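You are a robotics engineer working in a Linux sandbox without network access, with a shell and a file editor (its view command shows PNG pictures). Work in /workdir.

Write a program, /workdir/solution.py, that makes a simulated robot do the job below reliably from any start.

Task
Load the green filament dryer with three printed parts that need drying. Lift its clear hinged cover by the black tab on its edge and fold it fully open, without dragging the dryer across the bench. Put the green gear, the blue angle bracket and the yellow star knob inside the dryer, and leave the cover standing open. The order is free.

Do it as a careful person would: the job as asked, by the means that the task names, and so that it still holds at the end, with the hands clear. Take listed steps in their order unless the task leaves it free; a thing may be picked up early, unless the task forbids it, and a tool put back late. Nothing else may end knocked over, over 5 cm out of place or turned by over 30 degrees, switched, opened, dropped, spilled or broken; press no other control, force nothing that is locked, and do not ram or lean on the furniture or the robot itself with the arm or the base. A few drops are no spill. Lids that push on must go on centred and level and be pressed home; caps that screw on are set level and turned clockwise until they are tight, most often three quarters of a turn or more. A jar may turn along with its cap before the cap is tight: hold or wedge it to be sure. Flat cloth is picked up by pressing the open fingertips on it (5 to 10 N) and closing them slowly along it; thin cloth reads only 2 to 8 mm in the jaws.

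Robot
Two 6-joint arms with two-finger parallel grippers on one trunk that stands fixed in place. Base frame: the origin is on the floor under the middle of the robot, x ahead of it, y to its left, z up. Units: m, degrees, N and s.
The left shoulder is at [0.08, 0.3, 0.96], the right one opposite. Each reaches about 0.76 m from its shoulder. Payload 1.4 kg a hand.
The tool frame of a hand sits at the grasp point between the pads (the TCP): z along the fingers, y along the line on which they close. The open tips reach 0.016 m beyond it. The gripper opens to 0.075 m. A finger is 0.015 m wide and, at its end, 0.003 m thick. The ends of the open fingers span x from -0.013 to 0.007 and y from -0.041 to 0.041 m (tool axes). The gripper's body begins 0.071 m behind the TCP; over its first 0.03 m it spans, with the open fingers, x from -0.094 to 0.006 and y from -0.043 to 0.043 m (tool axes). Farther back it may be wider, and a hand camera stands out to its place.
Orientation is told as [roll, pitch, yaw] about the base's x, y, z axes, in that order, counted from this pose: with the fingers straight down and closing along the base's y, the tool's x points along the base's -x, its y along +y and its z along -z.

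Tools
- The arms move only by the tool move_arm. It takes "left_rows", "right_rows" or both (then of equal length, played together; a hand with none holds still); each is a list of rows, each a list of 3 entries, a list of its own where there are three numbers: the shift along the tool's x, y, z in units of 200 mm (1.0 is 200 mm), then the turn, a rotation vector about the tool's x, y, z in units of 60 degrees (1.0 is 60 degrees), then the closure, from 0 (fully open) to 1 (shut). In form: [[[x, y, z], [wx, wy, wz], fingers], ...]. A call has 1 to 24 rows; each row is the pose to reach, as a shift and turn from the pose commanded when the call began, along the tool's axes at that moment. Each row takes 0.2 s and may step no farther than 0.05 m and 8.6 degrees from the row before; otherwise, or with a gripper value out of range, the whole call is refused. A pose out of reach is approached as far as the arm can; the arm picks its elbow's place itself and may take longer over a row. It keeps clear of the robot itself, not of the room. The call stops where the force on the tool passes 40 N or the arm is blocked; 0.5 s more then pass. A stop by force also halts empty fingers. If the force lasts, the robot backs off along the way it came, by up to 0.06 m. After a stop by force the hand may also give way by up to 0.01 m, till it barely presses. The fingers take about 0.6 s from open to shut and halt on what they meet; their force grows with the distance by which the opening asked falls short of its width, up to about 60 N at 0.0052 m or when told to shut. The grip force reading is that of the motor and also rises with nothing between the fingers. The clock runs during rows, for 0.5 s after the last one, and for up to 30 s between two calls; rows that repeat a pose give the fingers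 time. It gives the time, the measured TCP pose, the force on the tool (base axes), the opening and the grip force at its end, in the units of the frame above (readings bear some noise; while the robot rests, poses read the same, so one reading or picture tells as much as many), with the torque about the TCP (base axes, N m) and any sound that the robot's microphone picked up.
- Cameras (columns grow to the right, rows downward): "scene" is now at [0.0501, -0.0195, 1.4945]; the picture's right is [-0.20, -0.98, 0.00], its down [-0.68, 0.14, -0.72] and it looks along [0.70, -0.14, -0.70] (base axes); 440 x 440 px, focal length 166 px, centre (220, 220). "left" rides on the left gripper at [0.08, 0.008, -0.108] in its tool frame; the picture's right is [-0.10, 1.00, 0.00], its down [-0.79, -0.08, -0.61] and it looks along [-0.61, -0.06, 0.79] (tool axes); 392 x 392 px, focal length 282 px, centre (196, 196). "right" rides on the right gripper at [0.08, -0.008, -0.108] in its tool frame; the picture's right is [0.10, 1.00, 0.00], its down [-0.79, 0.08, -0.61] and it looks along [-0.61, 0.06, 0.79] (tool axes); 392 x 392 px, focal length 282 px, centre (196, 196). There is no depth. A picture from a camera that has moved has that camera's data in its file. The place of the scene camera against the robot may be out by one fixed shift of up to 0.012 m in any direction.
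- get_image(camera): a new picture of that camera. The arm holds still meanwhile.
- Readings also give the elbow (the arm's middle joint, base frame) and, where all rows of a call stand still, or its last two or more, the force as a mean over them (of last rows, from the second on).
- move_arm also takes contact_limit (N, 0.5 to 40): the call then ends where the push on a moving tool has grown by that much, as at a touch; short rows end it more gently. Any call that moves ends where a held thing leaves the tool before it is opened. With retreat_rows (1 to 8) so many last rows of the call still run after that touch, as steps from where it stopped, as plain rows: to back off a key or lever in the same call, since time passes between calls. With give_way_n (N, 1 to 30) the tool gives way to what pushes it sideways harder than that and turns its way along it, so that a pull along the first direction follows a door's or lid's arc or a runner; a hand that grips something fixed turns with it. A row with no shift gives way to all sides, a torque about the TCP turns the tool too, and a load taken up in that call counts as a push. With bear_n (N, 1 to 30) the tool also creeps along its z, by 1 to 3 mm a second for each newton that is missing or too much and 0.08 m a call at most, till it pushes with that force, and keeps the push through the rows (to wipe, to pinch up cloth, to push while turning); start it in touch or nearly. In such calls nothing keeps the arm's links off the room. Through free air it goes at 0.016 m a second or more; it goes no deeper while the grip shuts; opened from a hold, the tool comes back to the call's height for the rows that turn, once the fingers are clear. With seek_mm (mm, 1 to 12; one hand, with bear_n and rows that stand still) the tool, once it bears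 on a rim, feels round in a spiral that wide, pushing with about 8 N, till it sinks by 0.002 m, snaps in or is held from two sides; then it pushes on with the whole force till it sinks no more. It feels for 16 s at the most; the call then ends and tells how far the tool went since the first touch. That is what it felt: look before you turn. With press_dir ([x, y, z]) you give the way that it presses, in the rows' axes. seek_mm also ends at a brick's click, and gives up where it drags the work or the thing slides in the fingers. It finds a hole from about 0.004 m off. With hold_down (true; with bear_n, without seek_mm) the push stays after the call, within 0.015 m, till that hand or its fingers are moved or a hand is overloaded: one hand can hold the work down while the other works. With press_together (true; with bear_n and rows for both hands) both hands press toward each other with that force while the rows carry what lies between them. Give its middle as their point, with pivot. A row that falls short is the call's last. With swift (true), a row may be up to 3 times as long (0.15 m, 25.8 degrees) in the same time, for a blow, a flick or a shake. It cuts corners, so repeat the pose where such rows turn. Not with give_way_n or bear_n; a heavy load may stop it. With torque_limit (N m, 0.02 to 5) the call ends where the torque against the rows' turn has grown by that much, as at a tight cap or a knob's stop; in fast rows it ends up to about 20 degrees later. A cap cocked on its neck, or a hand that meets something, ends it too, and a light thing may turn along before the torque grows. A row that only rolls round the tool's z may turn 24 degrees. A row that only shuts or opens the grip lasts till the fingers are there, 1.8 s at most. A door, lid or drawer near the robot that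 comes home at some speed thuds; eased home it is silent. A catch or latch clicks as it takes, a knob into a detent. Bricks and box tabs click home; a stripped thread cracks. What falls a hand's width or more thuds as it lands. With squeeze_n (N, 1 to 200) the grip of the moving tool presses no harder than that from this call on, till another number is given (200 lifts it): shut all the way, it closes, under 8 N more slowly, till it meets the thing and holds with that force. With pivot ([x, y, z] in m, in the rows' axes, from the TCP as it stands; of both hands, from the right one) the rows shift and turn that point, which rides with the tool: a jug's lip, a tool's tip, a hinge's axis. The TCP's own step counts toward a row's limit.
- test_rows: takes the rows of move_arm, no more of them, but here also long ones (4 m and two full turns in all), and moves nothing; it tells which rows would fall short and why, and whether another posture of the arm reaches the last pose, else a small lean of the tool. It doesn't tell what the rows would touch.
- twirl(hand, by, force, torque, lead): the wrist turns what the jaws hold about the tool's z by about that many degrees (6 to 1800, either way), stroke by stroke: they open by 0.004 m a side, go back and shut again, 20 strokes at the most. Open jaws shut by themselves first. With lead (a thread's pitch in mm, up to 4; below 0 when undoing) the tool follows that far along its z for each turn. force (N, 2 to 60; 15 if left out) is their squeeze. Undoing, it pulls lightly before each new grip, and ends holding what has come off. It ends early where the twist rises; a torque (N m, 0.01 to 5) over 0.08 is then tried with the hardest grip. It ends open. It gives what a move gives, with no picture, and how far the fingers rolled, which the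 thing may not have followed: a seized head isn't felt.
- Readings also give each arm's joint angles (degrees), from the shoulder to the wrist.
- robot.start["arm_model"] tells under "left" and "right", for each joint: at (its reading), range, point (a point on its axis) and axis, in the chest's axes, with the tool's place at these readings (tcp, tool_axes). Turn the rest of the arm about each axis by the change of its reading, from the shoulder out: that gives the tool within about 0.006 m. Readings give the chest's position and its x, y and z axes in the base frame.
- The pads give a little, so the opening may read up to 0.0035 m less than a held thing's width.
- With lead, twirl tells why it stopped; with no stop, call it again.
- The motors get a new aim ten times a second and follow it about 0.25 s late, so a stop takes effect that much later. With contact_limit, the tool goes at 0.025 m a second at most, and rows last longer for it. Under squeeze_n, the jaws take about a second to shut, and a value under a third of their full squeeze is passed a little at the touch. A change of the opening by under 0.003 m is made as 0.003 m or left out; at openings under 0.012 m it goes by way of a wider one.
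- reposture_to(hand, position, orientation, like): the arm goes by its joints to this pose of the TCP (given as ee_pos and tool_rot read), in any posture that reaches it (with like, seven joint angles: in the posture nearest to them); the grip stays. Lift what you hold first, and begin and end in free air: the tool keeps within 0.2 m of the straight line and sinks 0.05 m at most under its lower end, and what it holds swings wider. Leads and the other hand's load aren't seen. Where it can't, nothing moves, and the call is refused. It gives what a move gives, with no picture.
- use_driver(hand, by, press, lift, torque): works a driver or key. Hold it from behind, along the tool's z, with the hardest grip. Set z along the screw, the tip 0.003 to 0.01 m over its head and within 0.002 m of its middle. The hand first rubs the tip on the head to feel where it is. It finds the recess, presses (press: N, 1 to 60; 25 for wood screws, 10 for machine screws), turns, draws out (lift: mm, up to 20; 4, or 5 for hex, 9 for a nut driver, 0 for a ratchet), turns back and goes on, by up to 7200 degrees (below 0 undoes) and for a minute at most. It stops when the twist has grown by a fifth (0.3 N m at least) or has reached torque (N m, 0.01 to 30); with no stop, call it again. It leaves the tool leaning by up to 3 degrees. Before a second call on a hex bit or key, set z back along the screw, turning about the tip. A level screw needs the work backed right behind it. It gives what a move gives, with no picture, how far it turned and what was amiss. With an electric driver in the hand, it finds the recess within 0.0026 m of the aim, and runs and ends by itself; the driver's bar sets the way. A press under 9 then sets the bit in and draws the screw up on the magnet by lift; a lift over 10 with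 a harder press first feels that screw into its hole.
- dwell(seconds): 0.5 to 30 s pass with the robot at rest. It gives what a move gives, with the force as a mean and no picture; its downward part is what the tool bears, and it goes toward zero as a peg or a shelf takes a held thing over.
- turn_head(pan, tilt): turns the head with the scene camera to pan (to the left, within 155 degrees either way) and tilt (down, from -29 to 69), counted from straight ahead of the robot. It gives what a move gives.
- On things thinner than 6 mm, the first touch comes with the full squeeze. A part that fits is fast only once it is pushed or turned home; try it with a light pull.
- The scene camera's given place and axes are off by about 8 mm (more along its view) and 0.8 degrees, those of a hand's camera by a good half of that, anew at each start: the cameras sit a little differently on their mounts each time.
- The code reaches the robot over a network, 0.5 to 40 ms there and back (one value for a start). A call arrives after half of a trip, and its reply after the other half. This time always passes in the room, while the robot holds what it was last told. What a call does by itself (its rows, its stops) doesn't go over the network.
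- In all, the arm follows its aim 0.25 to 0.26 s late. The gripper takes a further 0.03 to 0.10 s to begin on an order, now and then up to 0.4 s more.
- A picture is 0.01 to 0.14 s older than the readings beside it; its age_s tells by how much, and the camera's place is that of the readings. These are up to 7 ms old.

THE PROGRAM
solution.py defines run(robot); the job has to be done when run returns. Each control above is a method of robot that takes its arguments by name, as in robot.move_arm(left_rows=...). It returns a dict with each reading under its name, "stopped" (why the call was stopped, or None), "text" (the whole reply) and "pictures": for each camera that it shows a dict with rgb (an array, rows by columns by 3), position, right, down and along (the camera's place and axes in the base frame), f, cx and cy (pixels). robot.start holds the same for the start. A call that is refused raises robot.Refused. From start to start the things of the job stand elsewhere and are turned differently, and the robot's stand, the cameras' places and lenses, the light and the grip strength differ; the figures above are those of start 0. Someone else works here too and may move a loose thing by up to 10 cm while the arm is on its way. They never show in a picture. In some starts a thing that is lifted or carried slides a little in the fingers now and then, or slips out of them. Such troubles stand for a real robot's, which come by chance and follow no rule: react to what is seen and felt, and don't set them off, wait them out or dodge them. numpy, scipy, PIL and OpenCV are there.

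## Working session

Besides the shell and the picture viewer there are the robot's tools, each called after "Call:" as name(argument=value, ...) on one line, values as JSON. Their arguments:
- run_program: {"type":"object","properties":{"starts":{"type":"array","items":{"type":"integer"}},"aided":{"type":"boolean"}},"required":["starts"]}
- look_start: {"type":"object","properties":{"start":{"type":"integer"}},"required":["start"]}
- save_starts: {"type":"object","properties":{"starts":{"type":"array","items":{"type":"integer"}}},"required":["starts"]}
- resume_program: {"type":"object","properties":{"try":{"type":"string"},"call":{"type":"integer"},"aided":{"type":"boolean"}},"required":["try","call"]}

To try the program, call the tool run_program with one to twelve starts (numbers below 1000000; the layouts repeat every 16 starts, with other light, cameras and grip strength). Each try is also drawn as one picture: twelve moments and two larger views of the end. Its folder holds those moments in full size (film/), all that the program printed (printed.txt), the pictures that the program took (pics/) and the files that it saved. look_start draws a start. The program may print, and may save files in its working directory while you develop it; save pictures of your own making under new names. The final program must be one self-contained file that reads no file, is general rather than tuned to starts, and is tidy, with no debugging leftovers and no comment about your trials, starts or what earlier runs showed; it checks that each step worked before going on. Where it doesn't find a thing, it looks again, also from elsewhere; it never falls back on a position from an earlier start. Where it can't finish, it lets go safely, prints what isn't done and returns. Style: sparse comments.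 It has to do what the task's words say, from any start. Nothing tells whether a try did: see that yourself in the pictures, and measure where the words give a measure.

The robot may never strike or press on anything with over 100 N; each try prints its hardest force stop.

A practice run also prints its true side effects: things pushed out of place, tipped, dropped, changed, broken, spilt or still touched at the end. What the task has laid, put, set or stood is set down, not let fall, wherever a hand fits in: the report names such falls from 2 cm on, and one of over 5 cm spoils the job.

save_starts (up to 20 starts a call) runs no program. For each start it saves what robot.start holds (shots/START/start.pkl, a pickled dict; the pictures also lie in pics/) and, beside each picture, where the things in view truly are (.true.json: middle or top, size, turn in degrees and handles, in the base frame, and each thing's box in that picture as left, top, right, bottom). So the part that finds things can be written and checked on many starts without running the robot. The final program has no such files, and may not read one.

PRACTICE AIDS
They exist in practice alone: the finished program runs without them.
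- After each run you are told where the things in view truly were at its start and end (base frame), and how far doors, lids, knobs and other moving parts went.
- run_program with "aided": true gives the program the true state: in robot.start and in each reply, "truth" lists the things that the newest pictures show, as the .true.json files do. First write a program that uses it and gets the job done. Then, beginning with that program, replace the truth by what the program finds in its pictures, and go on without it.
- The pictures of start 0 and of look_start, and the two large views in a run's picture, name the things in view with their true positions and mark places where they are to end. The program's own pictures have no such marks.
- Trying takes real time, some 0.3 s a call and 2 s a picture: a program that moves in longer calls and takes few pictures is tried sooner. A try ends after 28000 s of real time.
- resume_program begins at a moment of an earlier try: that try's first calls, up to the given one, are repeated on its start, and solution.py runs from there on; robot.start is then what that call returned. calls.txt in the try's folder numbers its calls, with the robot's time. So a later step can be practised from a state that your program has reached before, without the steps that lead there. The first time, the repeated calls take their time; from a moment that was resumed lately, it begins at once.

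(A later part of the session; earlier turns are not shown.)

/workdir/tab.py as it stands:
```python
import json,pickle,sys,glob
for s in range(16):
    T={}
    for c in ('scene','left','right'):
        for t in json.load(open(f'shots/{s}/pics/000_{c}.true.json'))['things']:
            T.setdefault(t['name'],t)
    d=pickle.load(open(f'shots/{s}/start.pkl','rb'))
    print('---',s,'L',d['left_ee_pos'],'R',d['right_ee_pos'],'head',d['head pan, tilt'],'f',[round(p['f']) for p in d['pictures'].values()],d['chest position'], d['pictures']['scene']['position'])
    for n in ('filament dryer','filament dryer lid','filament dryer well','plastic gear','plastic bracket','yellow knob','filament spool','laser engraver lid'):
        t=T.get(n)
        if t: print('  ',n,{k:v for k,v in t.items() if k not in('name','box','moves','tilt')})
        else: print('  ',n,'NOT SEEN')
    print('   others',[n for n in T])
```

View /workdir/pics/all_scene.png

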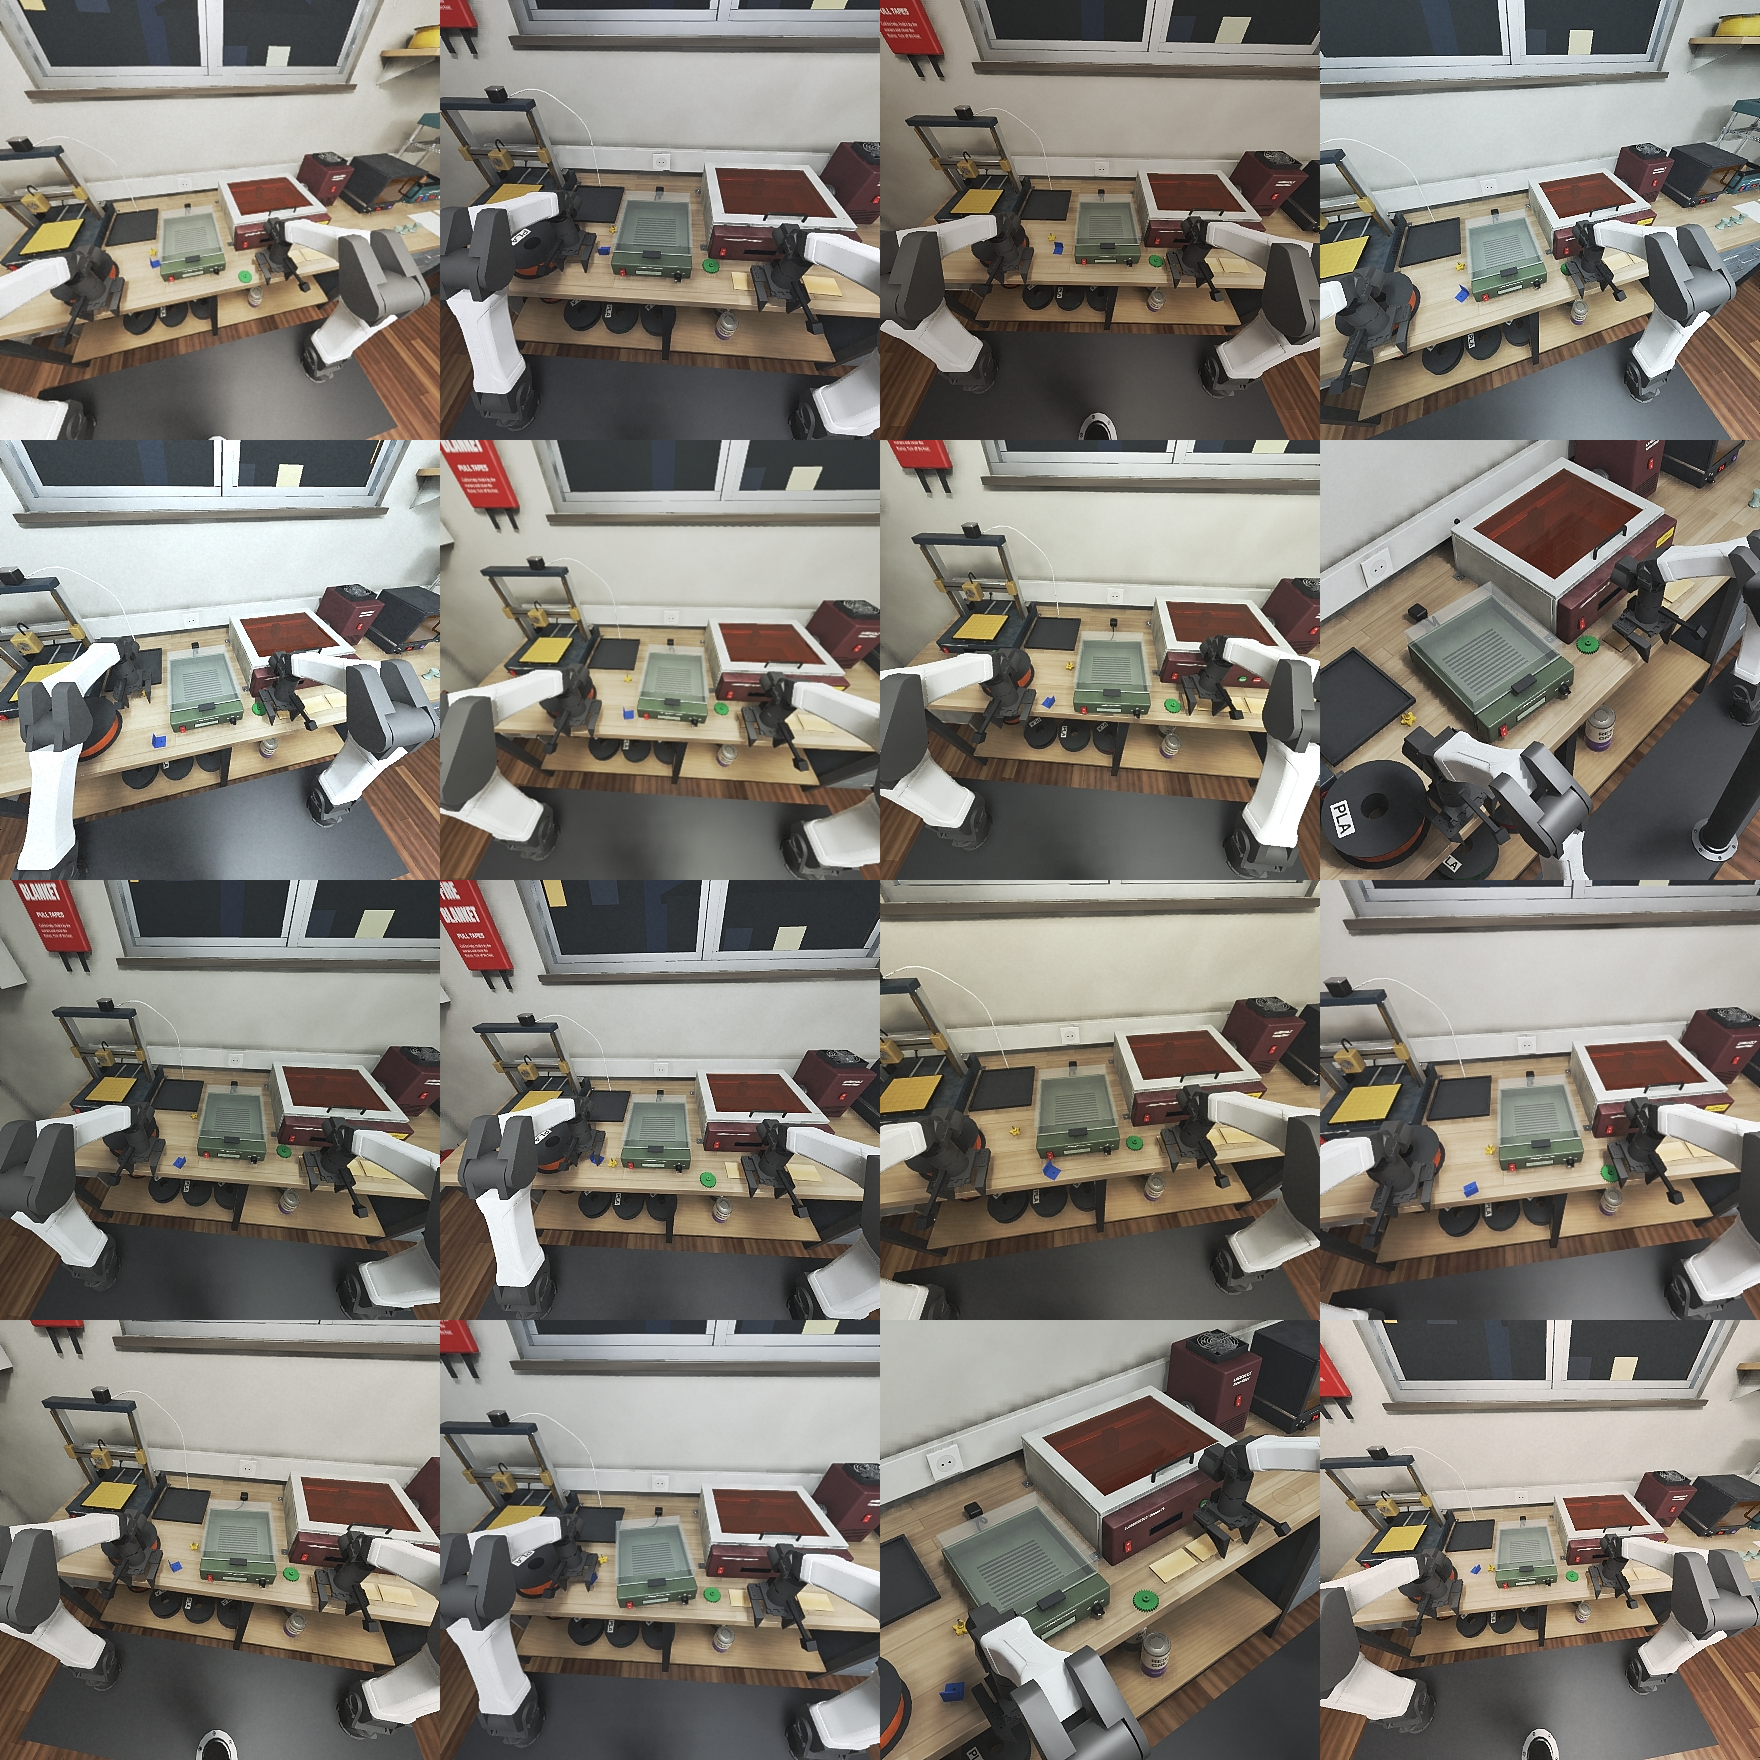

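```bash
cd /workdir; sed -i "s/d\['head pan, tilt'\]/d.get('head pan, tilt')/; s/range(16)/range(7,16)/" tab.py; python3 tab.py | grep -v others; python3 -c "
import pickle
d=pickle.load(open('shots/7/start.pkl','rb'))
print(d['text']); print({a:(b if a!='rgb' else b.shape) for a,b in d['pictures']['scene'].items()})
from PIL import Image
W=Image.new('RGB',(1600,1600))
for i,(s,b) in enumerate([(7,(70,130,290,330)),(14,(40,170,280,370)),(1,(150,180,290,300)),(10,(120,180,270,310))]):
    im=Image.open(f'shots/{s}/pics/000_scene.png').crop(b); k=800/im.size[0]
    W.paste(im.resize((800,int(im.size[1]*k)),Image.BICUBIC),((i%2)*800,(i//2)*800))
W.save('pics/zoom.png')
"
```

```text
--- 7 L [0.3062, 0.2978, 0.8847] R [0.3065, -0.3019, 0.884] head None f [604, 282, 282] [-0.0, 0.0001, 0.9599] [-0.0998  0.5683  1.9912]
   filament dryer {'centre': [0.564, -0.002, 0.885], 'size': [0.25, 0.305, 0.07], 'yaw': -97.0, 'foot_top_z': [0.85, 0.92]}
   filament dryer lid {'centre': [0.581, -0.004, 0.955], 'handles': [[0.442, 0.013, 0.934]], 'axis': [0.12, 0.99, 0.0], 'pivot': [0.716, -0.021, 0.921], 'now': -0.0, 'shut_open': [0.0, 98.0]}
   filament dryer well {'top': [0.586, -0.005, 0.88], 'size': [0.224, 0.236], 'yaw': -97.0}
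   plastic gear {'centre': [0.45, -0.223, 0.858], 'size': [0.056, 0.056, 0.016], 'yaw': 92.0, 'foot_top_z': [0.85, 0.866]}
   plastic bracket NOT SEEN
   yellow knob {'centre': [0.607, 0.217, 0.867], 'size': [0.034, 0.035, 0.035], 'yaw': 154.0, 'foot_top_z': [0.85, 0.885]}
   filament spool {'centre': [0.469, 0.405, 0.882], 'size': [0.196, 0.196, 0.064], 'yaw': 157.0, 'foot_top_z': [0.85, 0.914]}
   laser engraver lid {'centre': [0.707, -0.41, 0.987], 'handles': [[0.544, -0.41, 1.023]], 'axis': [0.0, 1.0, 0.0], 'pivot': [0.89, -0.41, 0.981], 'now': 0.0, 'shut_open': [0.0, 88.0]}
--- 8 L [0.3083, 0.2976, 0.8861] R [0.3035, -0.302, 0.8849] head [4.7, 43.2] f [186, 282, 282] [0.0001, 0.0, 0.96] [0.0527 0.008  1.4961]
   filament dryer {'centre': [0.553, 0.0, 0.885], 'size': [0.25, 0.305, 0.07], 'yaw': -90.0, 'foot_top_z': [0.85, 0.92]}
   filament dryer lid {'centre': [0.57, 0.0, 0.955], 'handles': [[0.43, 0.0, 0.934]], 'axis': [0.0, 1.0, 0.0], 'pivot': [0.706, 0.0, 0.921], 'now': -0.0, 'shut_open': [0.0, 98.0]}
   filament dryer well NOT SEEN
   plastic gear {'centre': [0.452, -0.207, 0.858], 'size': [0.056, 0.056, 0.016], 'yaw': 10.0, 'foot_top_z': [0.85, 0.866]}
   plastic bracket {'centre': [0.371, 0.19, 0.868], 'size': [0.036, 0.036, 0.036], 'yaw': 156.0, 'foot_top_z': [0.85, 0.886]}
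   yellow knob {'centre': [0.604, 0.176, 0.867], 'size': [0.034, 0.035, 0.035], 'yaw': -48.0, 'foot_top_z': [0.85, 0.885]}
   filament spool {'centre': [0.469, 0.405, 0.882], 'size': [0.196, 0.196, 0.064], 'yaw': 157.0, 'foot_top_z': [0.85, 0.914]}
   laser engraver lid {'centre': [0.707, -0.41, 0.987], 'handles': [[0.544, -0.41, 1.023]], 'axis': [0.0, 1.0, 0.0], 'pivot': [0.89, -0.41, 0.981], 'now': 0.0, 'shut_open': [0.0, 88.0]}
--- 9 L [0.3978, 0.3029, 0.8858] R [0.3071, -0.2993, 0.8846] head [2.7, 40.5] f [183, 282, 282] [-0.0, -0.0001, 0.9598] [0.0556 0.0047 1.5009]
   filament dryer {'centre': [0.553, 0.05, 0.885], 'size': [0.25, 0.305, 0.07], 'yaw': -90.0, 'foot_top_z': [0.85, 0.92]}
   filament dryer lid {'centre': [0.57, 0.05, 0.955], 'handles': [[0.43, 0.05, 0.934]], 'axis': [0.0, 1.0, 0.0], 'pivot': [0.706, 0.05, 0.921], 'now': -0.0, 'shut_open': [0.0, 98.0]}
   filament dryer well {'top': [0.575, 0.05, 0.88], 'size': [0.224, 0.236], 'yaw': -90.0}
   plastic gear {'centre': [0.366, -0.137, 0.858], 'size': [0.056, 0.056, 0.016], 'yaw': -89.0, 'foot_top_z': [0.85, 0.866]}
   plastic bracket {'centre': [0.432, 0.279, 0.868], 'size': [0.036, 0.036, 0.036], 'yaw': -22.0, 'foot_top_z': [0.85, 0.886]}
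   yellow knob {'centre': [0.417, 0.217, 0.867], 'size': [0.034, 0.035, 0.035], 'yaw': 128.0, 'foot_top_z': [0.85, 0.885]}
   filament spool {'centre': [0.469, 0.455, 0.882], 'size': [0.196, 0.196, 0.064], 'yaw': 157.0, 'foot_top_z': [0.85, 0.914]}
   laser engraver lid {'centre': [0.707, -0.36, 0.987], 'handles': [[0.544, -0.36, 1.023]], 'axis': [0.0, 1.0, 0.0], 'pivot': [0.89, -0.36, 0.981], 'now': 0.0, 'shut_open': [0.0, 88.0]}
--- 10 L [0.3042, 0.3026, 0.8866] R [0.3032, -0.3022, 0.8842] head [-7.7, 47.9] f [219, 282, 282] [-0.0, 0.0, 0.96] [ 0.0471 -0.0126  1.4883]
   filament dryer {'centre': [0.553, 0.0, 0.885], 'size': [0.25, 0.305, 0.07], 'yaw': -90.0, 'foot_top_z': [0.85, 0.92]}
   filament dryer lid {'centre': [0.57, 0.0, 0.955], 'handles': [[0.43, 0.0, 0.934]], 'axis': [0.0, 1.0, 0.0], 'pivot': [0.706, 0.0, 0.921], 'now': -0.0, 'shut_open': [0.0, 98.0]}
   filament dryer well {'top': [0.575, 0.0, 0.88], 'size': [0.224, 0.236], 'yaw': -90.0}
   plastic gear {'centre': [0.42, -0.18, 0.858], 'size': [0.056, 0.056, 0.016], 'yaw': -28.0, 'foot_top_z': [0.85, 0.866]}
   plastic bracket {'centre': [0.354, 0.086, 0.868], 'size': [0.036, 0.036, 0.036], 'yaw': -37.0, 'foot_top_z': [0.85, 0.886]}
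   yellow knob {'centre': [0.517, 0.213, 0.867], 'size': [0.034, 0.035, 0.035], 'yaw': -119.0, 'foot_top_z': [0.85, 0.885]}
   filament spool {'centre': [0.469, 0.405, 0.882], 'size': [0.196, 0.196, 0.064], 'yaw': 157.0, 'foot_top_z': [0.85, 0.914]}
   laser engraver lid {'centre': [0.707, -0.41, 0.987], 'handles': [[0.544, -0.41, 1.023]], 'axis': [0.0, 1.0, 0.0], 'pivot': [0.89, -0.41, 0.981], 'now': 0.0, 'shut_open': [0.0, 88.0]}
--- 11 L [0.3021, 0.2988, 0.8861] R [0.3059, -0.2983, 0.8844] head [-7.6, 45.1] f [223, 282, 282] [-0.0001, -0.0, 0.9602] [ 0.0503 -0.0127  1.493 ]
   filament dryer {'centre': [0.553, -0.05, 0.885], 'size': [0.25, 0.305, 0.07], 'yaw': -90.0, 'foot_top_z': [0.85, 0.92]}
   filament dryer lid {'centre': [0.57, -0.05, 0.955], 'handles': [[0.43, -0.05, 0.934]], 'axis': [0.0, 1.0, 0.0], 'pivot': [0.706, -0.05, 0.921], 'now': -0.0, 'shut_open': [0.0, 98.0]}
   filament dryer well NOT SEEN
   plastic gear {'centre': [0.355, -0.25, 0.858], 'size': [0.056, 0.056, 0.016], 'yaw': -81.0, 'foot_top_z': [0.85, 0.866]}
   plastic bracket {'centre': [0.358, 0.162, 0.868], 'size': [0.036, 0.036, 0.036], 'yaw': 112.0, 'foot_top_z': [0.85, 0.886]}
   yellow knob {'centre': [0.481, 0.113, 0.867], 'size': [0.034, 0.035, 0.035], 'yaw': 57.0, 'foot_top_z': [0.85, 0.885]}
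   filament spool {'centre': [0.469, 0.355, 0.882], 'size': [0.196, 0.196, 0.064], 'yaw': 157.0, 'foot_top_z': [0.85, 0.914]}
   laser engraver lid {'centre': [0.707, -0.46, 0.987], 'handles': [[0.544, -0.46, 1.023]], 'axis': [0.0, 1.0, 0.0], 'pivot': [0.89, -0.46, 0.981], 'now': 0.0, 'shut_open': [0.0, 88.0]}
--- 12 L [0.302, 0.3018, 0.8883] R [0.3066, -0.3023, 0.8842] head [8.1, 49.3] f [204, 282, 282] [0.0, -0.0001, 0.96] [0.0454 0.013  1.4861]
   filament dryer {'centre': [0.525, 0.006, 0.885], 'size': [0.25, 0.305, 0.07], 'yaw': -86.0, 'foot_top_z': [0.85, 0.92]}
   filament dryer lid {'centre': [0.542, 0.007, 0.955], 'handles': [[0.402, -0.002, 0.934]], 'axis': [-0.06, 1.0, 0.0], 'pivot': [0.678, 0.015, 0.921], 'now': -0.0, 'shut_open': [0.0, 98.0]}
   filament dryer well {'top': [0.547, 0.007, 0.88], 'size': [0.224, 0.236], 'yaw': -86.0}
   plastic gear {'centre': [0.434, -0.194, 0.858], 'size': [0.056, 0.056, 0.016], 'yaw': 88.0, 'foot_top_z': [0.85, 0.866]}
   plastic bracket {'centre': [0.407, 0.22, 0.868], 'size': [0.036, 0.036, 0.036], 'yaw': 39.0, 'foot_top_z': [0.85, 0.886]}
   yellow knob {'centre': [0.506, 0.177, 0.867], 'size': [0.034, 0.035, 0.035], 'yaw': 88.0, 'foot_top_z': [0.85, 0.885]}
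   filament spool {'centre': [0.469, 0.405, 0.882], 'size': [0.196, 0.196, 0.064], 'yaw': 157.0, 'foot_top_z': [0.85, 0.914]}
   laser engraver lid {'centre': [0.707, -0.41, 0.987], 'handles': [[0.544, -0.41, 1.023]], 'axis': [0.0, 1.0, 0.0], 'pivot': [0.89, -0.41, 0.981], 'now': 0.0, 'shut_open': [0.0, 88.0]}
--- 13 L [0.3966, 0.2993, 0.8849] R [0.3059, -0.3003, 0.884] head [3.0, 45.5] f [207, 282, 282] [-0.0001, 0.0001, 0.9598] [0.0505 0.005  1.4923]
   filament dryer {'centre': [0.519, 0.055, 0.885], 'size': [0.25, 0.305, 0.07], 'yaw': -79.0, 'foot_top_z': [0.85, 0.92]}
   filament dryer lid {'centre': [0.536, 0.058, 0.955], 'handles': [[0.398, 0.032, 0.934]], 'axis': [-0.18, 0.98, 0.0], 'pivot': [0.67, 0.083, 0.921], 'now': -0.0, 'shut_open': [0.0, 98.0]}
   filament dryer well {'top': [0.541, 0.059, 0.88], 'size': [0.224, 0.236], 'yaw': -79.0}
   plastic gear {'centre': [0.412, -0.152, 0.858], 'size': [0.056, 0.056, 0.016], 'yaw': 167.0, 'foot_top_z': [0.85, 0.866]}
   plastic bracket {'centre': [0.453, 0.274, 0.868], 'size': [0.036, 0.036, 0.036], 'yaw': 160.0, 'foot_top_z': [0.85, 0.886]}
   yellow knob {'centre': [0.542, 0.249, 0.867], 'size': [0.034, 0.035, 0.035], 'yaw': -50.0, 'foot_top_z': [0.85, 0.885]}
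   filament spool {'centre': [0.469, 0.455, 0.882], 'size': [0.196, 0.196, 0.064], 'yaw': 157.0, 'foot_top_z': [0.85, 0.914]}
   laser engraver lid {'centre': [0.707, -0.36, 0.987], 'handles': [[0.544, -0.36, 1.023]], 'axis': [0.0, 1.0, 0.0], 'pivot': [0.89, -0.36, 0.981], 'now': 0.0, 'shut_open': [0.0, 88.0]}
--- 14 L [0.3054, 0.2977, 0.8847] R [0.3969, -0.299, 0.8842] head None f [470, 282, 282] [0.0001, 0.0001, 0.9598] [-0.0376  0.3914  1.7204]
   filament dryer {'centre': [0.603, 0.15, 0.885], 'size': [0.25, 0.305, 0.07], 'yaw': -90.0, 'foot_top_z': [0.85, 0.92]}
   filament dryer lid {'centre': [0.62, 0.15, 0.955], 'handles': [[0.48, 0.15, 0.934]], 'axis': [0.0, 1.0, 0.0], 'pivot': [0.756, 0.15, 0.921], 'now': -0.0, 'shut_open': [0.0, 98.0]}
   filament dryer well {'top': [0.625, 0.15, 0.88], 'size': [0.224, 0.236], 'yaw': -90.0}
   plastic gear {'centre': [0.413, -0.043, 0.858], 'size': [0.056, 0.056, 0.016], 'yaw': -11.0, 'foot_top_z': [0.85, 0.866]}
   plastic bracket {'centre': [0.462, 0.386, 0.868], 'size': [0.036, 0.036, 0.036], 'yaw': 61.0, 'foot_top_z': [0.85, 0.886]}
   yellow knob {'centre': [0.584, 0.317, 0.867], 'size': [0.034, 0.035, 0.035], 'yaw': 55.0, 'foot_top_z': [0.85, 0.885]}
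   filament spool {'centre': [0.519, 0.555, 0.882], 'size': [0.196, 0.196, 0.064], 'yaw': 157.0, 'foot_top_z': [0.85, 0.914]}
   laser engraver lid {'centre': [0.757, -0.26, 0.987], 'handles': [[0.594, -0.26, 1.023]], 'axis': [0.0, 1.0, 0.0], 'pivot': [0.94, -0.26, 0.981], 'now': 0.0, 'shut_open': [0.0, 88.0]}
--- 15 L [0.3054, 0.2975, 0.8843] R [0.3067, -0.3022, 0.884] head [-6.2, 45.3] f [167, 282, 282] [-0.0003, -0.0, 0.9601] [ 0.0503 -0.0105  1.4926]
   filament dryer {'centre': [0.553, 0.0, 0.885], 'size': [0.25, 0.305, 0.07], 'yaw': -90.0, 'foot_top_z': [0.85, 0.92]}
   filament dryer lid {'centre': [0.57, 0.0, 0.955], 'handles': [[0.43, 0.0, 0.934]], 'axis': [0.0, 1.0, 0.0], 'pivot': [0.706, 0.0, 0.921], 'now': -0.0, 'shut_open': [0.0, 98.0]}
   filament dryer well {'top': [0.575, 0.0, 0.88], 'size': [0.224, 0.236], 'yaw': -90.0}
   plastic gear {'centre': [0.426, -0.198, 0.858], 'size': [0.056, 0.056, 0.016], 'yaw': -93.0, 'foot_top_z': [0.85, 0.866]}
   plastic bracket {'centre': [0.508, 0.232, 0.868], 'size': [0.036, 0.036, 0.036], 'yaw': 151.0, 'foot_top_z': [0.85, 0.886]}
   yellow knob {'centre': [0.507, 0.163, 0.867], 'size': [0.034, 0.035, 0.035], 'yaw': 135.0, 'foot_top_z': [0.85, 0.885]}
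   filament spool {'centre': [0.469, 0.405, 0.882], 'size': [0.196, 0.196, 0.064], 'yaw': 157.0, 'foot_top_z': [0.85, 0.914]}
   laser engraver lid {'centre': [0.707, -0.41, 0.987], 'handles': [[0.544, -0.41, 1.023]], 'axis': [0.0, 1.0, 0.0], 'pivot': [0.89, -0.41, 0.981], 'now': 0.0, 'shut_open': [0.0, 88.0]}
clock: 0.0
left_ee_pos: [0.3062, 0.2978, 0.8847]
left_tool_rot: [-0.5, -0.1, -0.4]
left_wrist_force: [-0.9, -0.3, 0.3]
left_moment: [-0.01, -0.01, -0.02]
left_finger_gap: 0.0752
left_grasp_force: 0.1
left_joint angles: [0.2, 7.9, 0.0, 118.3, 53.7, 89.5, -0.2]
left_elbow: [0.116, 0.3, 1.2211]
right_ee_pos: [0.3065, -0.3019, 0.884]
right_tool_rot: [-0.3, -0.2, 0.0]
right_wrist_force: [-0.2, 0.0, -0.3]
right_moment: [0.0, 0.05, 0.0]
right_finger_gap: 0.0752
right_grasp_force: 0.0
right_joint angles: [-0.2, 8.0, 0.0, 118.3, 53.5, 90.3, -0.2]
right_elbow: [0.1171, -0.3, 1.221]
chest position: [-0.0, 0.0001, 0.9599]
chest axes: [[1.0, 0.0, 0.0], [0.0, 1.0, 0.0], [0.0, 0.0, 1.0]]
{'position': array([-0.0998,  0.5683,  1.9912]), 'right': array([-0.7432, -0.669 ,  0.    ]), 'down': array([-0.5241,  0.5823, -0.6215]), 'along': array([ 0.4158, -0.4619, -0.7834]), 'f': 604.4, 'cx': 220.0, 'cy': 220.0, 'age_s': 0.093, 'rgb': (440, 440, 3)}
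```

View /workdir/pics/zoom.png

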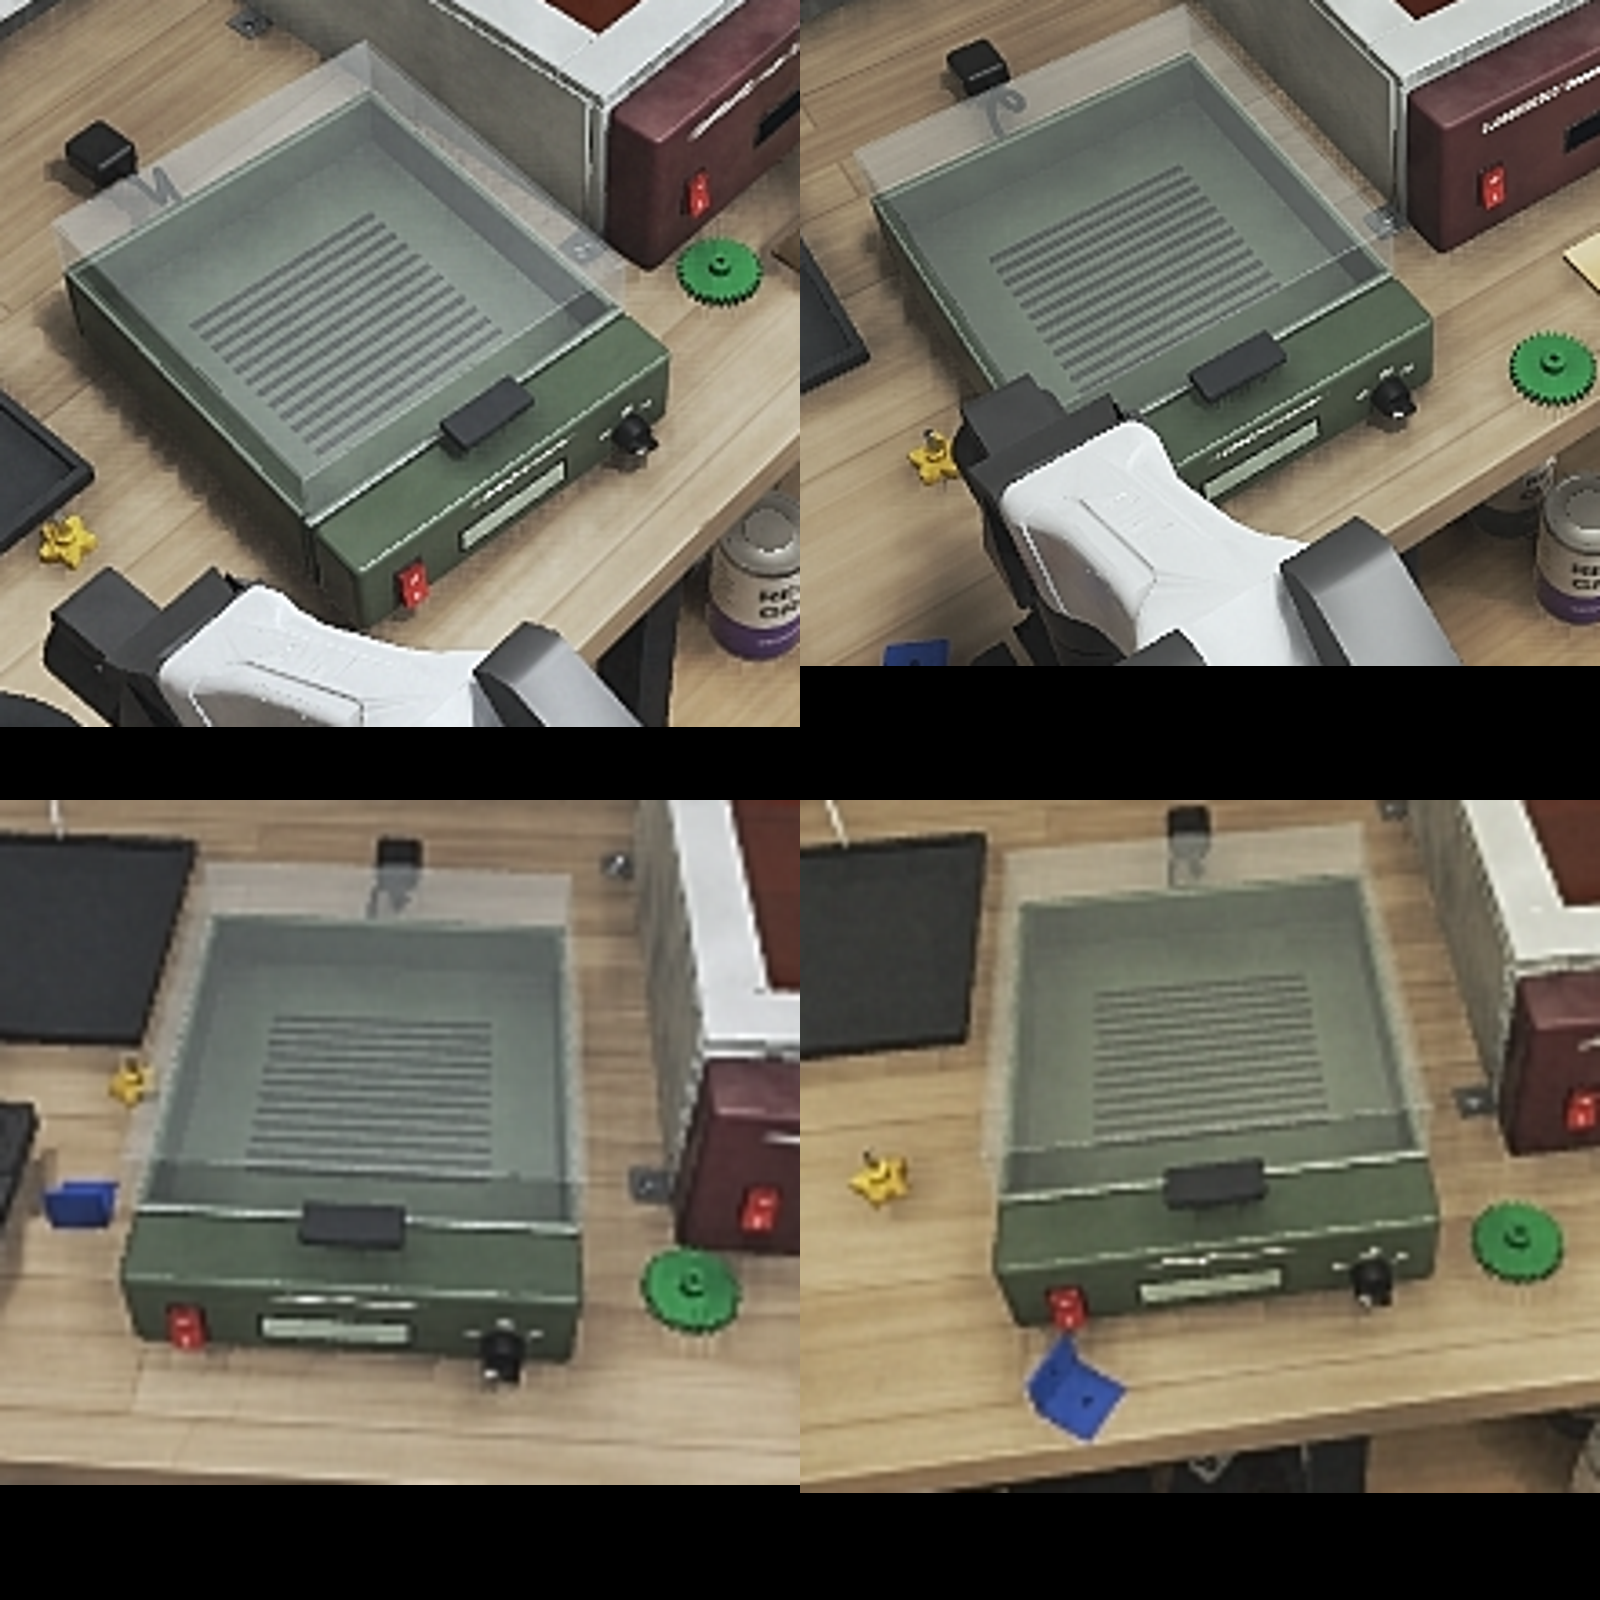

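```bash
cd /workdir; cat > kin.py <<'E'
import numpy as np, pickle
from scipy.spatial.transform import Rotation as Rot
from scipy.optimize import least_squares
R0=np.diag([-1.,1,-1])
def rpy(r,p,y): return Rot.from_euler('xyz',[r,p,y],degrees=True).as_matrix()@R0
class Arm:
    def __init__(s,m,chest=(0,0,0.96)):
        s.m=m; s.chest=np.array(chest); s.idx=[0,1,3,4,5,6]
        s.at=np.array(m['at'])[s.idx]; s.rng=np.array(m['range'])[s.idx]
        s.pt=np.array(m['point'])[s.idx]; s.ax=np.array(m['axis'])[s.idx]; s.ax/=np.linalg.norm(s.ax,axis=1)[:,None]
        s.tcp=np.array(m['tcp']); s.R=Rot.from_matrix(np.array(m['tool_axes']).T).as_matrix()
    def fk(s,q,pts=False):
        R=np.eye(3); t=np.zeros(3); P=[]
        for i in range(6):
            P.append(R@s.pt[i]+t+s.chest)
            Ri=Rot.from_rotvec(s.ax[i]*np.radians(q[i]-s.at[i])).as_matrix()
            t=R@(s.pt[i]-Ri@s.pt[i])+t; R=R@Ri
        if pts: return np.array(P)
        return R@s.tcp+t+s.chest, R@s.R
    def ik(s,p,R,q0=None):
        def f(q):
            a,b=s.fk(q); return np.r_[(a-p)*1000, Rot.from_matrix(b@R.T).as_rotvec()*200]
        r=least_squares(f,s.at if q0 is None else np.clip(q0,s.rng[:,0]+1e-3,s.rng[:,1]-1e-3),bounds=(s.rng[:,0],s.rng[:,1]))
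        return r.x,np.linalg.norm(r.fun)
def arms(st=0):
    d=pickle.load(open(f'/workdir/shots/{st}/start.pkl','rb'))
    return {k:Arm(d['arm_model'][k]) for k in('left','right')}
E
cat > reach.py <<'E'
from kin import *
A=arms()
for name,piv,yaw in [('s0',(0.706,0,0.921),0),('s7',(0.716,-0.021,0.921),-7),('s14',(0.756,0.15,0.921),0),('s13',(0.67,0.083,0.921),11)]:
  Z=Rot.from_euler('z',yaw,degrees=True).as_matrix()
  for side in('left','right'):
    print(name,side)
    for th in (0,30,60,80,98):
        p=np.array(piv)+Z@Rot.from_euler('y',th,degrees=True).apply([-0.278,0,0.013])
        row=[]
        for phi in (30,45,60,75,90,105):
            q,e=A[side].ik(p,rpy(0,-phi,yaw))
            row.append(f'{phi}:{e:4.0f}(el{q[2]:3.0f},w{q[3]:4.0f})')
        print('  ',th,p.round(3),' '.join(row))
E
python3 reach.py
```

```text
s0 left
   0 [0.428 0.    0.934] 30:   0(el 75,w  50) 45:   0(el 94,w  28) 60:   0(el110,w   4) 75:   0(el123,w -28) 90:   0(el131,w -71) 105:  30(el130,w -88)
   30 [0.472 0.    1.071] 30:  20(el 14,w  88) 45:   0(el 46,w  63) 60:   0(el 77,w  33) 75:   0(el 98,w   1) 90:   0(el114,w -37) 105:   0(el121,w -77)
   60 [0.578 0.    1.168] 30: 100(el 14,w  70) 45:  64(el 14,w  64) 60:  27(el 14,w  57) 75:   0(el 43,w  30) 90:   0(el 74,w -10) 105:   0(el 88,w -45)
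   80 [0.671 0.    1.197] 30: 150(el 14,w  55) 45: 112(el 14,w  48) 60:  75(el 14,w  40) 75:  39(el 14,w  30) 90:   6(el 14,w  17) 105:   0(el 50,w -25)
   98 [0.758 0.    1.194] 30: 189(el 14,w  42) 45: 152(el 14,w  34) 60: 117(el 14,w  26) 75:  85(el 14,w  16) 90:  56(el 14,w   3) 105:  36(el 14,w -12)
s0 right
   0 [0.428 0.    0.934] 30:   0(el 75,w  50) 45:   0(el 94,w  28) 60:   0(el110,w   4) 75:   0(el123,w -28) 90:   0(el131,w -71) 105:  30(el130,w -88)
   30 [0.472 0.    1.071] 30:  20(el 14,w  88) 45:   0(el 46,w  63) 60:   0(el 77,w  33) 75:   0(el 98,w   1) 90:   0(el114,w -37) 105:   0(el121,w -77)
   60 [0.578 0.    1.168] 30: 100(el 14,w  70) 45:  64(el 14,w  64) 60:  27(el 14,w  57) 75:   0(el 43,w  30) 90:   0(el 74,w -10) 105:   0(el 88,w -45)
   80 [0.671 0.    1.197] 30: 150(el 14,w  55) 45: 112(el 14,w  48) 60:  75(el 14,w  40) 75:  39(el 14,w  30) 90:   6(el 14,w  17) 105:   0(el 50,w -25)
   98 [0.758 0.    1.194] 30: 189(el 14,w  42) 45: 152(el 14,w  34) 60: 117(el 14,w  26) 75:  85(el 14,w  16) 90:  56(el 14,w   3) 105:  36(el 14,w -12)
s7 left
   0 [0.44  0.013 0.934] 30:   0(el 78,w  46) 45:   0(el 98,w  22) 60:   0(el115,w  -4) 75:   0(el128,w -36) 90:   0(el136,w -73) 105:  30(el135,w -88)
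   30 [0.483 0.008 1.071] 30:  18(el 14,w  85) 45:   0(el 51,w  57) 60:   0(el 81,w  27) 75:   0(el102,w  -4) 90:   0(el117,w -38) 105:   0(el124,w -73)
   60 [ 0.589 -0.005  1.168] 30: 104(el 14,w  67) 45:  65(el 14,w  61) 60:  27(el 14,w  54) 75:   0(el 43,w  28) 90:   0(el 74,w -10) 105:   0(el 88,w -43)
   80 [ 0.681 -0.017  1.197] 30: 156(el 14,w  52) 45: 118(el 14,w  45) 60:  80(el 14,w  37) 75:  44(el 14,w  28) 90:  11(el 14,w  16) 105:   0(el 45,w -21)
   98 [ 0.767 -0.027  1.194] 30: 199(el 14,w  38) 45: 162(el 14,w  31) 60: 127(el 14,w  23) 75:  95(el 14,w  13) 90:  67(el 14,w   2) 105:  48(el 14,w -12)
s7 right
   0 [0.44  0.013 0.934] 30:   0(el 64,w  57) 45:   0(el 83,w  37) 60:   0(el 99,w  14) 75:   0(el113,w -19) 90:   0(el122,w -66) 105:  29(el121,w -88)
   30 [0.483 0.008 1.071] 30:  30(el 14,w  86) 45:   0(el 14,w  82) 60:   0(el 65,w  42) 75:   0(el 89,w   8) 90:   0(el106,w -35) 105:   0(el112,w -79)
   60 [ 0.589 -0.005  1.168] 30: 106(el 14,w  70) 45:  71(el 14,w  63) 60:  36(el 14,w  56) 75:   0(el 19,w  43) 90:   0(el 67,w  -8) 105:   0(el 82,w -46)
   80 [ 0.681 -0.017  1.197] 30: 153(el 14,w  55) 45: 116(el 14,w  48) 60:  80(el 14,w  39) 75:  45(el 14,w  29) 90:  13(el 14,w  15) 105:   0(el 42,w -23)
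   98 [ 0.767 -0.027  1.194] 30: 190(el 14,w  42) 45: 154(el 14,w  34) 60: 120(el 14,w  26) 75:  88(el 14,w  15) 90:  60(el 14,w   3) 105:  41(el 14,w -13)
s14 left
   0 [0.478 0.15  0.934] 30:   0(el 91,w  39) 45:   0(el110,w  15) 60:   0(el127,w -11) 75:   0(el140,w -42) 90:   0(el148,w -79) 105:  37(el147,w -88)
   30 [0.522 0.15  1.071] 30:   1(el 16,w  88) 45:   0(el 69,w  49) 60:   0(el 93,w  21) 75:   0(el113,w  -8) 90:   0(el127,w -39) 105:   0(el135,w -73)
   60 [0.628 0.15  1.168] 30:  91(el 14,w  71) 45:  51(el 14,w  65) 60:  12(el 14,w  58) 75:   0(el 61,w  20) 90:   0(el 85,w -13) 105:   0(el 98,w -44)
   80 [0.721 0.15  1.197] 30: 145(el 14,w  55) 45: 105(el 14,w  48) 60:  67(el 14,w  41) 75:  29(el 14,w  32) 90:   0(el 35,w   9) 105:   0(el 61,w -27)
   98 [0.808 0.15  1.194] 30: 188(el 14,w  41) 45: 150(el 14,w  34) 60: 114(el 14,w  26) 75:  80(el 14,w  16) 90:  50(el 14,w   5) 105:  29(el 14,w -10)
s14 right
   0 [0.478 0.15  0.934] 30:  39(el 14,w  68) 45:  11(el 14,w  63) 60:   0(el 50,w  32) 75:   0(el 73,w  -5) 90:   0(el 84,w -47) 105:   0(el 80,w -85)
   30 [0.522 0.15  1.071] 30:  93(el 14,w  65) 45:  62(el 14,w  59) 60:  30(el 14,w  50) 75:   0(el 24,w  33) 90:   0(el 62,w -19) 105:   0(el 70,w -59)
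   60 [0.628 0.15  1.168] 30: 166(el 14,w  49) 45: 132(el 14,w  41) 60:  99(el 14,w  31) 75:  67(el 14,w  19) 90:  40(el 14,w   4) 105:  21(el 14,w -17)
   80 [0.721 0.15  1.197] 30: 216(el 14,w  36) 45: 183(el 14,w  28) 60: 151(el 14,w  19) 75: 123(el 14,w   8) 90:  99(el 14,w  -4) 105:  84(el 14,w -17)
   98 [0.808 0.15  1.194] 30: 259(el 14,w  25) 45: 228(el 14,w  18) 60: 199(el 14,w  10) 75: 174(el 14,w   1) 90: 155(el 14,w  -9) 105: 144(el 14,w -19)
s13 left
   0 [0.397 0.03  0.934] 30:   0(el 86,w  51) 45:   0(el 99,w  35) 60:   0(el112,w  16) 75:   0(el125,w -14) 90:   0(el135,w -72) 105:  40(el134,w -88)
   30 [0.44  0.038 1.071] 30:   5(el 31,w  88) 45:   0(el 60,w  65) 60:   0(el 82,w  41) 75:   0(el102,w  10) 90:   0(el119,w -38) 105:   2(el126,w -88)
   60 [0.545 0.059 1.168] 30:  78(el 14,w  81) 45:  44(el 14,w  75) 60:   9(el 14,w  69) 75:   0(el 62,w  27) 90:   0(el 87,w -14) 105:   0(el101,w -54)
   80 [0.635 0.076 1.197] 30: 122(el 14,w  66) 45:  86(el 14,w  60) 60:  49(el 14,w  52) 75:  12(el 14,w  42) 90:   0(el 56,w   0) 105:   0(el 75,w -37)
   98 [0.721 0.093 1.194] 30: 155(el 14,w  53) 45: 119(el 14,w  46) 60:  82(el 14,w  37) 75:  47(el 14,w  27) 90:  15(el 14,w  14) 105:   0(el 40,w -21)
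s13 right
   0 [0.397 0.03  0.934] 30:   0(el 78,w  47) 45:   0(el 98,w  24) 60:   0(el114,w  -2) 75:   0(el128,w -34) 90:   0(el135,w -73) 105:  31(el134,w -88)
   30 [0.44  0.038 1.071] 30:  17(el 14,w  87) 45:   0(el 52,w  59) 60:   0(el 81,w  29) 75:   0(el102,w  -2) 90:   0(el117,w -38) 105:   0(el124,w -75)
   60 [0.545 0.059 1.168] 30: 101(el 14,w  69) 45:  63(el 14,w  63) 60:  25(el 14,w  56) 75:   0(el 46,w  27) 90:   0(el 75,w -11) 105:   0(el 89,w -44)
   80 [0.635 0.076 1.197] 30: 152(el 14,w  53) 45: 114(el 14,w  47) 60:  76(el 14,w  39) 75:  40(el 14,w  29) 90:   6(el 14,w  17) 105:   0(el 50,w -23)
   98 [0.721 0.093 1.194] 30: 193(el 14,w  40) 45: 156(el 14,w  33) 60: 121(el 14,w  24) 75:  88(el 14,w  15) 90:  60(el 14,w   3) 105:  40(el 14,w -12)
```

```bash
cd /workdir; cat > lib0.py <<'E'
import numpy as np, pickle, cv2
from scipy.spatial.transform import Rotation as Rot
np.set_printoptions(precision=4,suppress=True,linewidth=200)
R0=np.diag([-1.,1,-1])
def rpy(r,p,y): return Rot.from_euler('xyz',[r,p,y],degrees=True).as_matrix()@R0
def tool(phi,yaw,roll=0): return rpy(0,-phi,yaw)@Rot.from_euler('z',roll,degrees=True).as_matrix()
class H:
    def __init__(s,robot,side):
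        s.r=robot; s.side=side; s.last=robot.start; s.c=0.0
        s.cp,s.cR=s.pose()
    def pose(s): return np.array(s.last[s.side+'_ee_pos']),rpy(*s.last[s.side+'_tool_rot'])
    def path(s,poses,c=None,**kw):
        if c is not None: s.c=c
        for i in range(0,len(poses),24):
            ch=poses[i:i+24]
            rows=[[list(s.cR.T@(p-s.cp)/0.2),list(Rot.from_matrix(s.cR.T@R).as_rotvec(degrees=True)/60),s.c] for p,R in ch]
            s.last=s.r.move_arm(**{s.side+'_rows':rows},**kw)
            s.cp,s.cR=ch[-1]
            p,R=s.pose()
            print(s.side,'t',s.last['clock'],'cmd',s.cp,'err mm',(p-s.cp)*1000,'deg',Rot.from_matrix(R@s.cR.T).as_rotvec(degrees=True).round(1),'F',s.last[s.side+'_wrist_force'],'gap',s.last[s.side+'_finger_gap'],s.last['stopped'],list(s.last.get('pictures',{})))
            if s.last['stopped']: print(s.last['text']); break
        return s.last
    def go(s,p,R=None,c=None,step=0.035,**kw):
        p=np.array(p,float); R=s.cR if R is None else R
        w=Rot.from_matrix(s.cR.T@R).as_rotvec()
        n=int(max(1,np.ceil(np.linalg.norm(p-s.cp)/step),np.ceil(np.degrees(np.linalg.norm(w))/7.5)))
        return s.path([(s.cp+(p-s.cp)*k/n,s.cR@Rot.from_rotvec(w*k/n).as_matrix()) for k in range(1,n+1)],c,**kw)
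    def pic(s,name,cam=None):
        r=s.r.get_image(camera=cam or s.side)
        pickle.dump(r,open(name+'.pkl','wb'))
        return r
E
cat > e1.py <<'E'
def run(robot):
    L,Rr=H(robot,'left'),H(robot,'right')
    r=L.go([0.30,0.30,1.05]); print(r['text']); print(r.keys())
    Rr.go([0.30,-0.30,1.05])
    r=L.pic('s0','scene'); print(r['text']); print(r.keys())
    L.go([0.40,0.12,1.05],tool(20,0)); L.pic('a')
    L.go([0.40,0.0,1.02],tool(45,0)); L.pic('b')
    L.go([0.39,0.0,0.975],tool(50,0)); L.pic('c')
    L.go([0.33,0.0,0.96],tool(60,0)); L.pic('d')
    L.go([0.36,0.1,1.05],tool(30,0))
    L.go([0.50,0.19,1.00],tool(10,0)); L.pic('e')
    L.go([0.50,0.19,0.94],tool(10,0)); L.pic('f')
    L.go([0.50,0.19,1.05],tool(10,0))
    L.go([0.35,0.10,1.05],tool(0,0))
    Rr.go([0.36,-0.196,0.92],tool(0,0)); Rr.pic('g')
    Rr.go([0.30,-0.25,1.08],tool(0,0))
    Rr.go([0.32,-0.10,1.12],tool(50,80)); Rr.pic('h')
    L.go([0.35,0.10,1.08],tool(0,-70)); Rr.pic('i')
    L.go([0.35,0.10,1.08],c=1); Rr.pic('j'); L.pic('k')
E
cat lib0.py e1.py > solution.py
```

```text
(no output)
```

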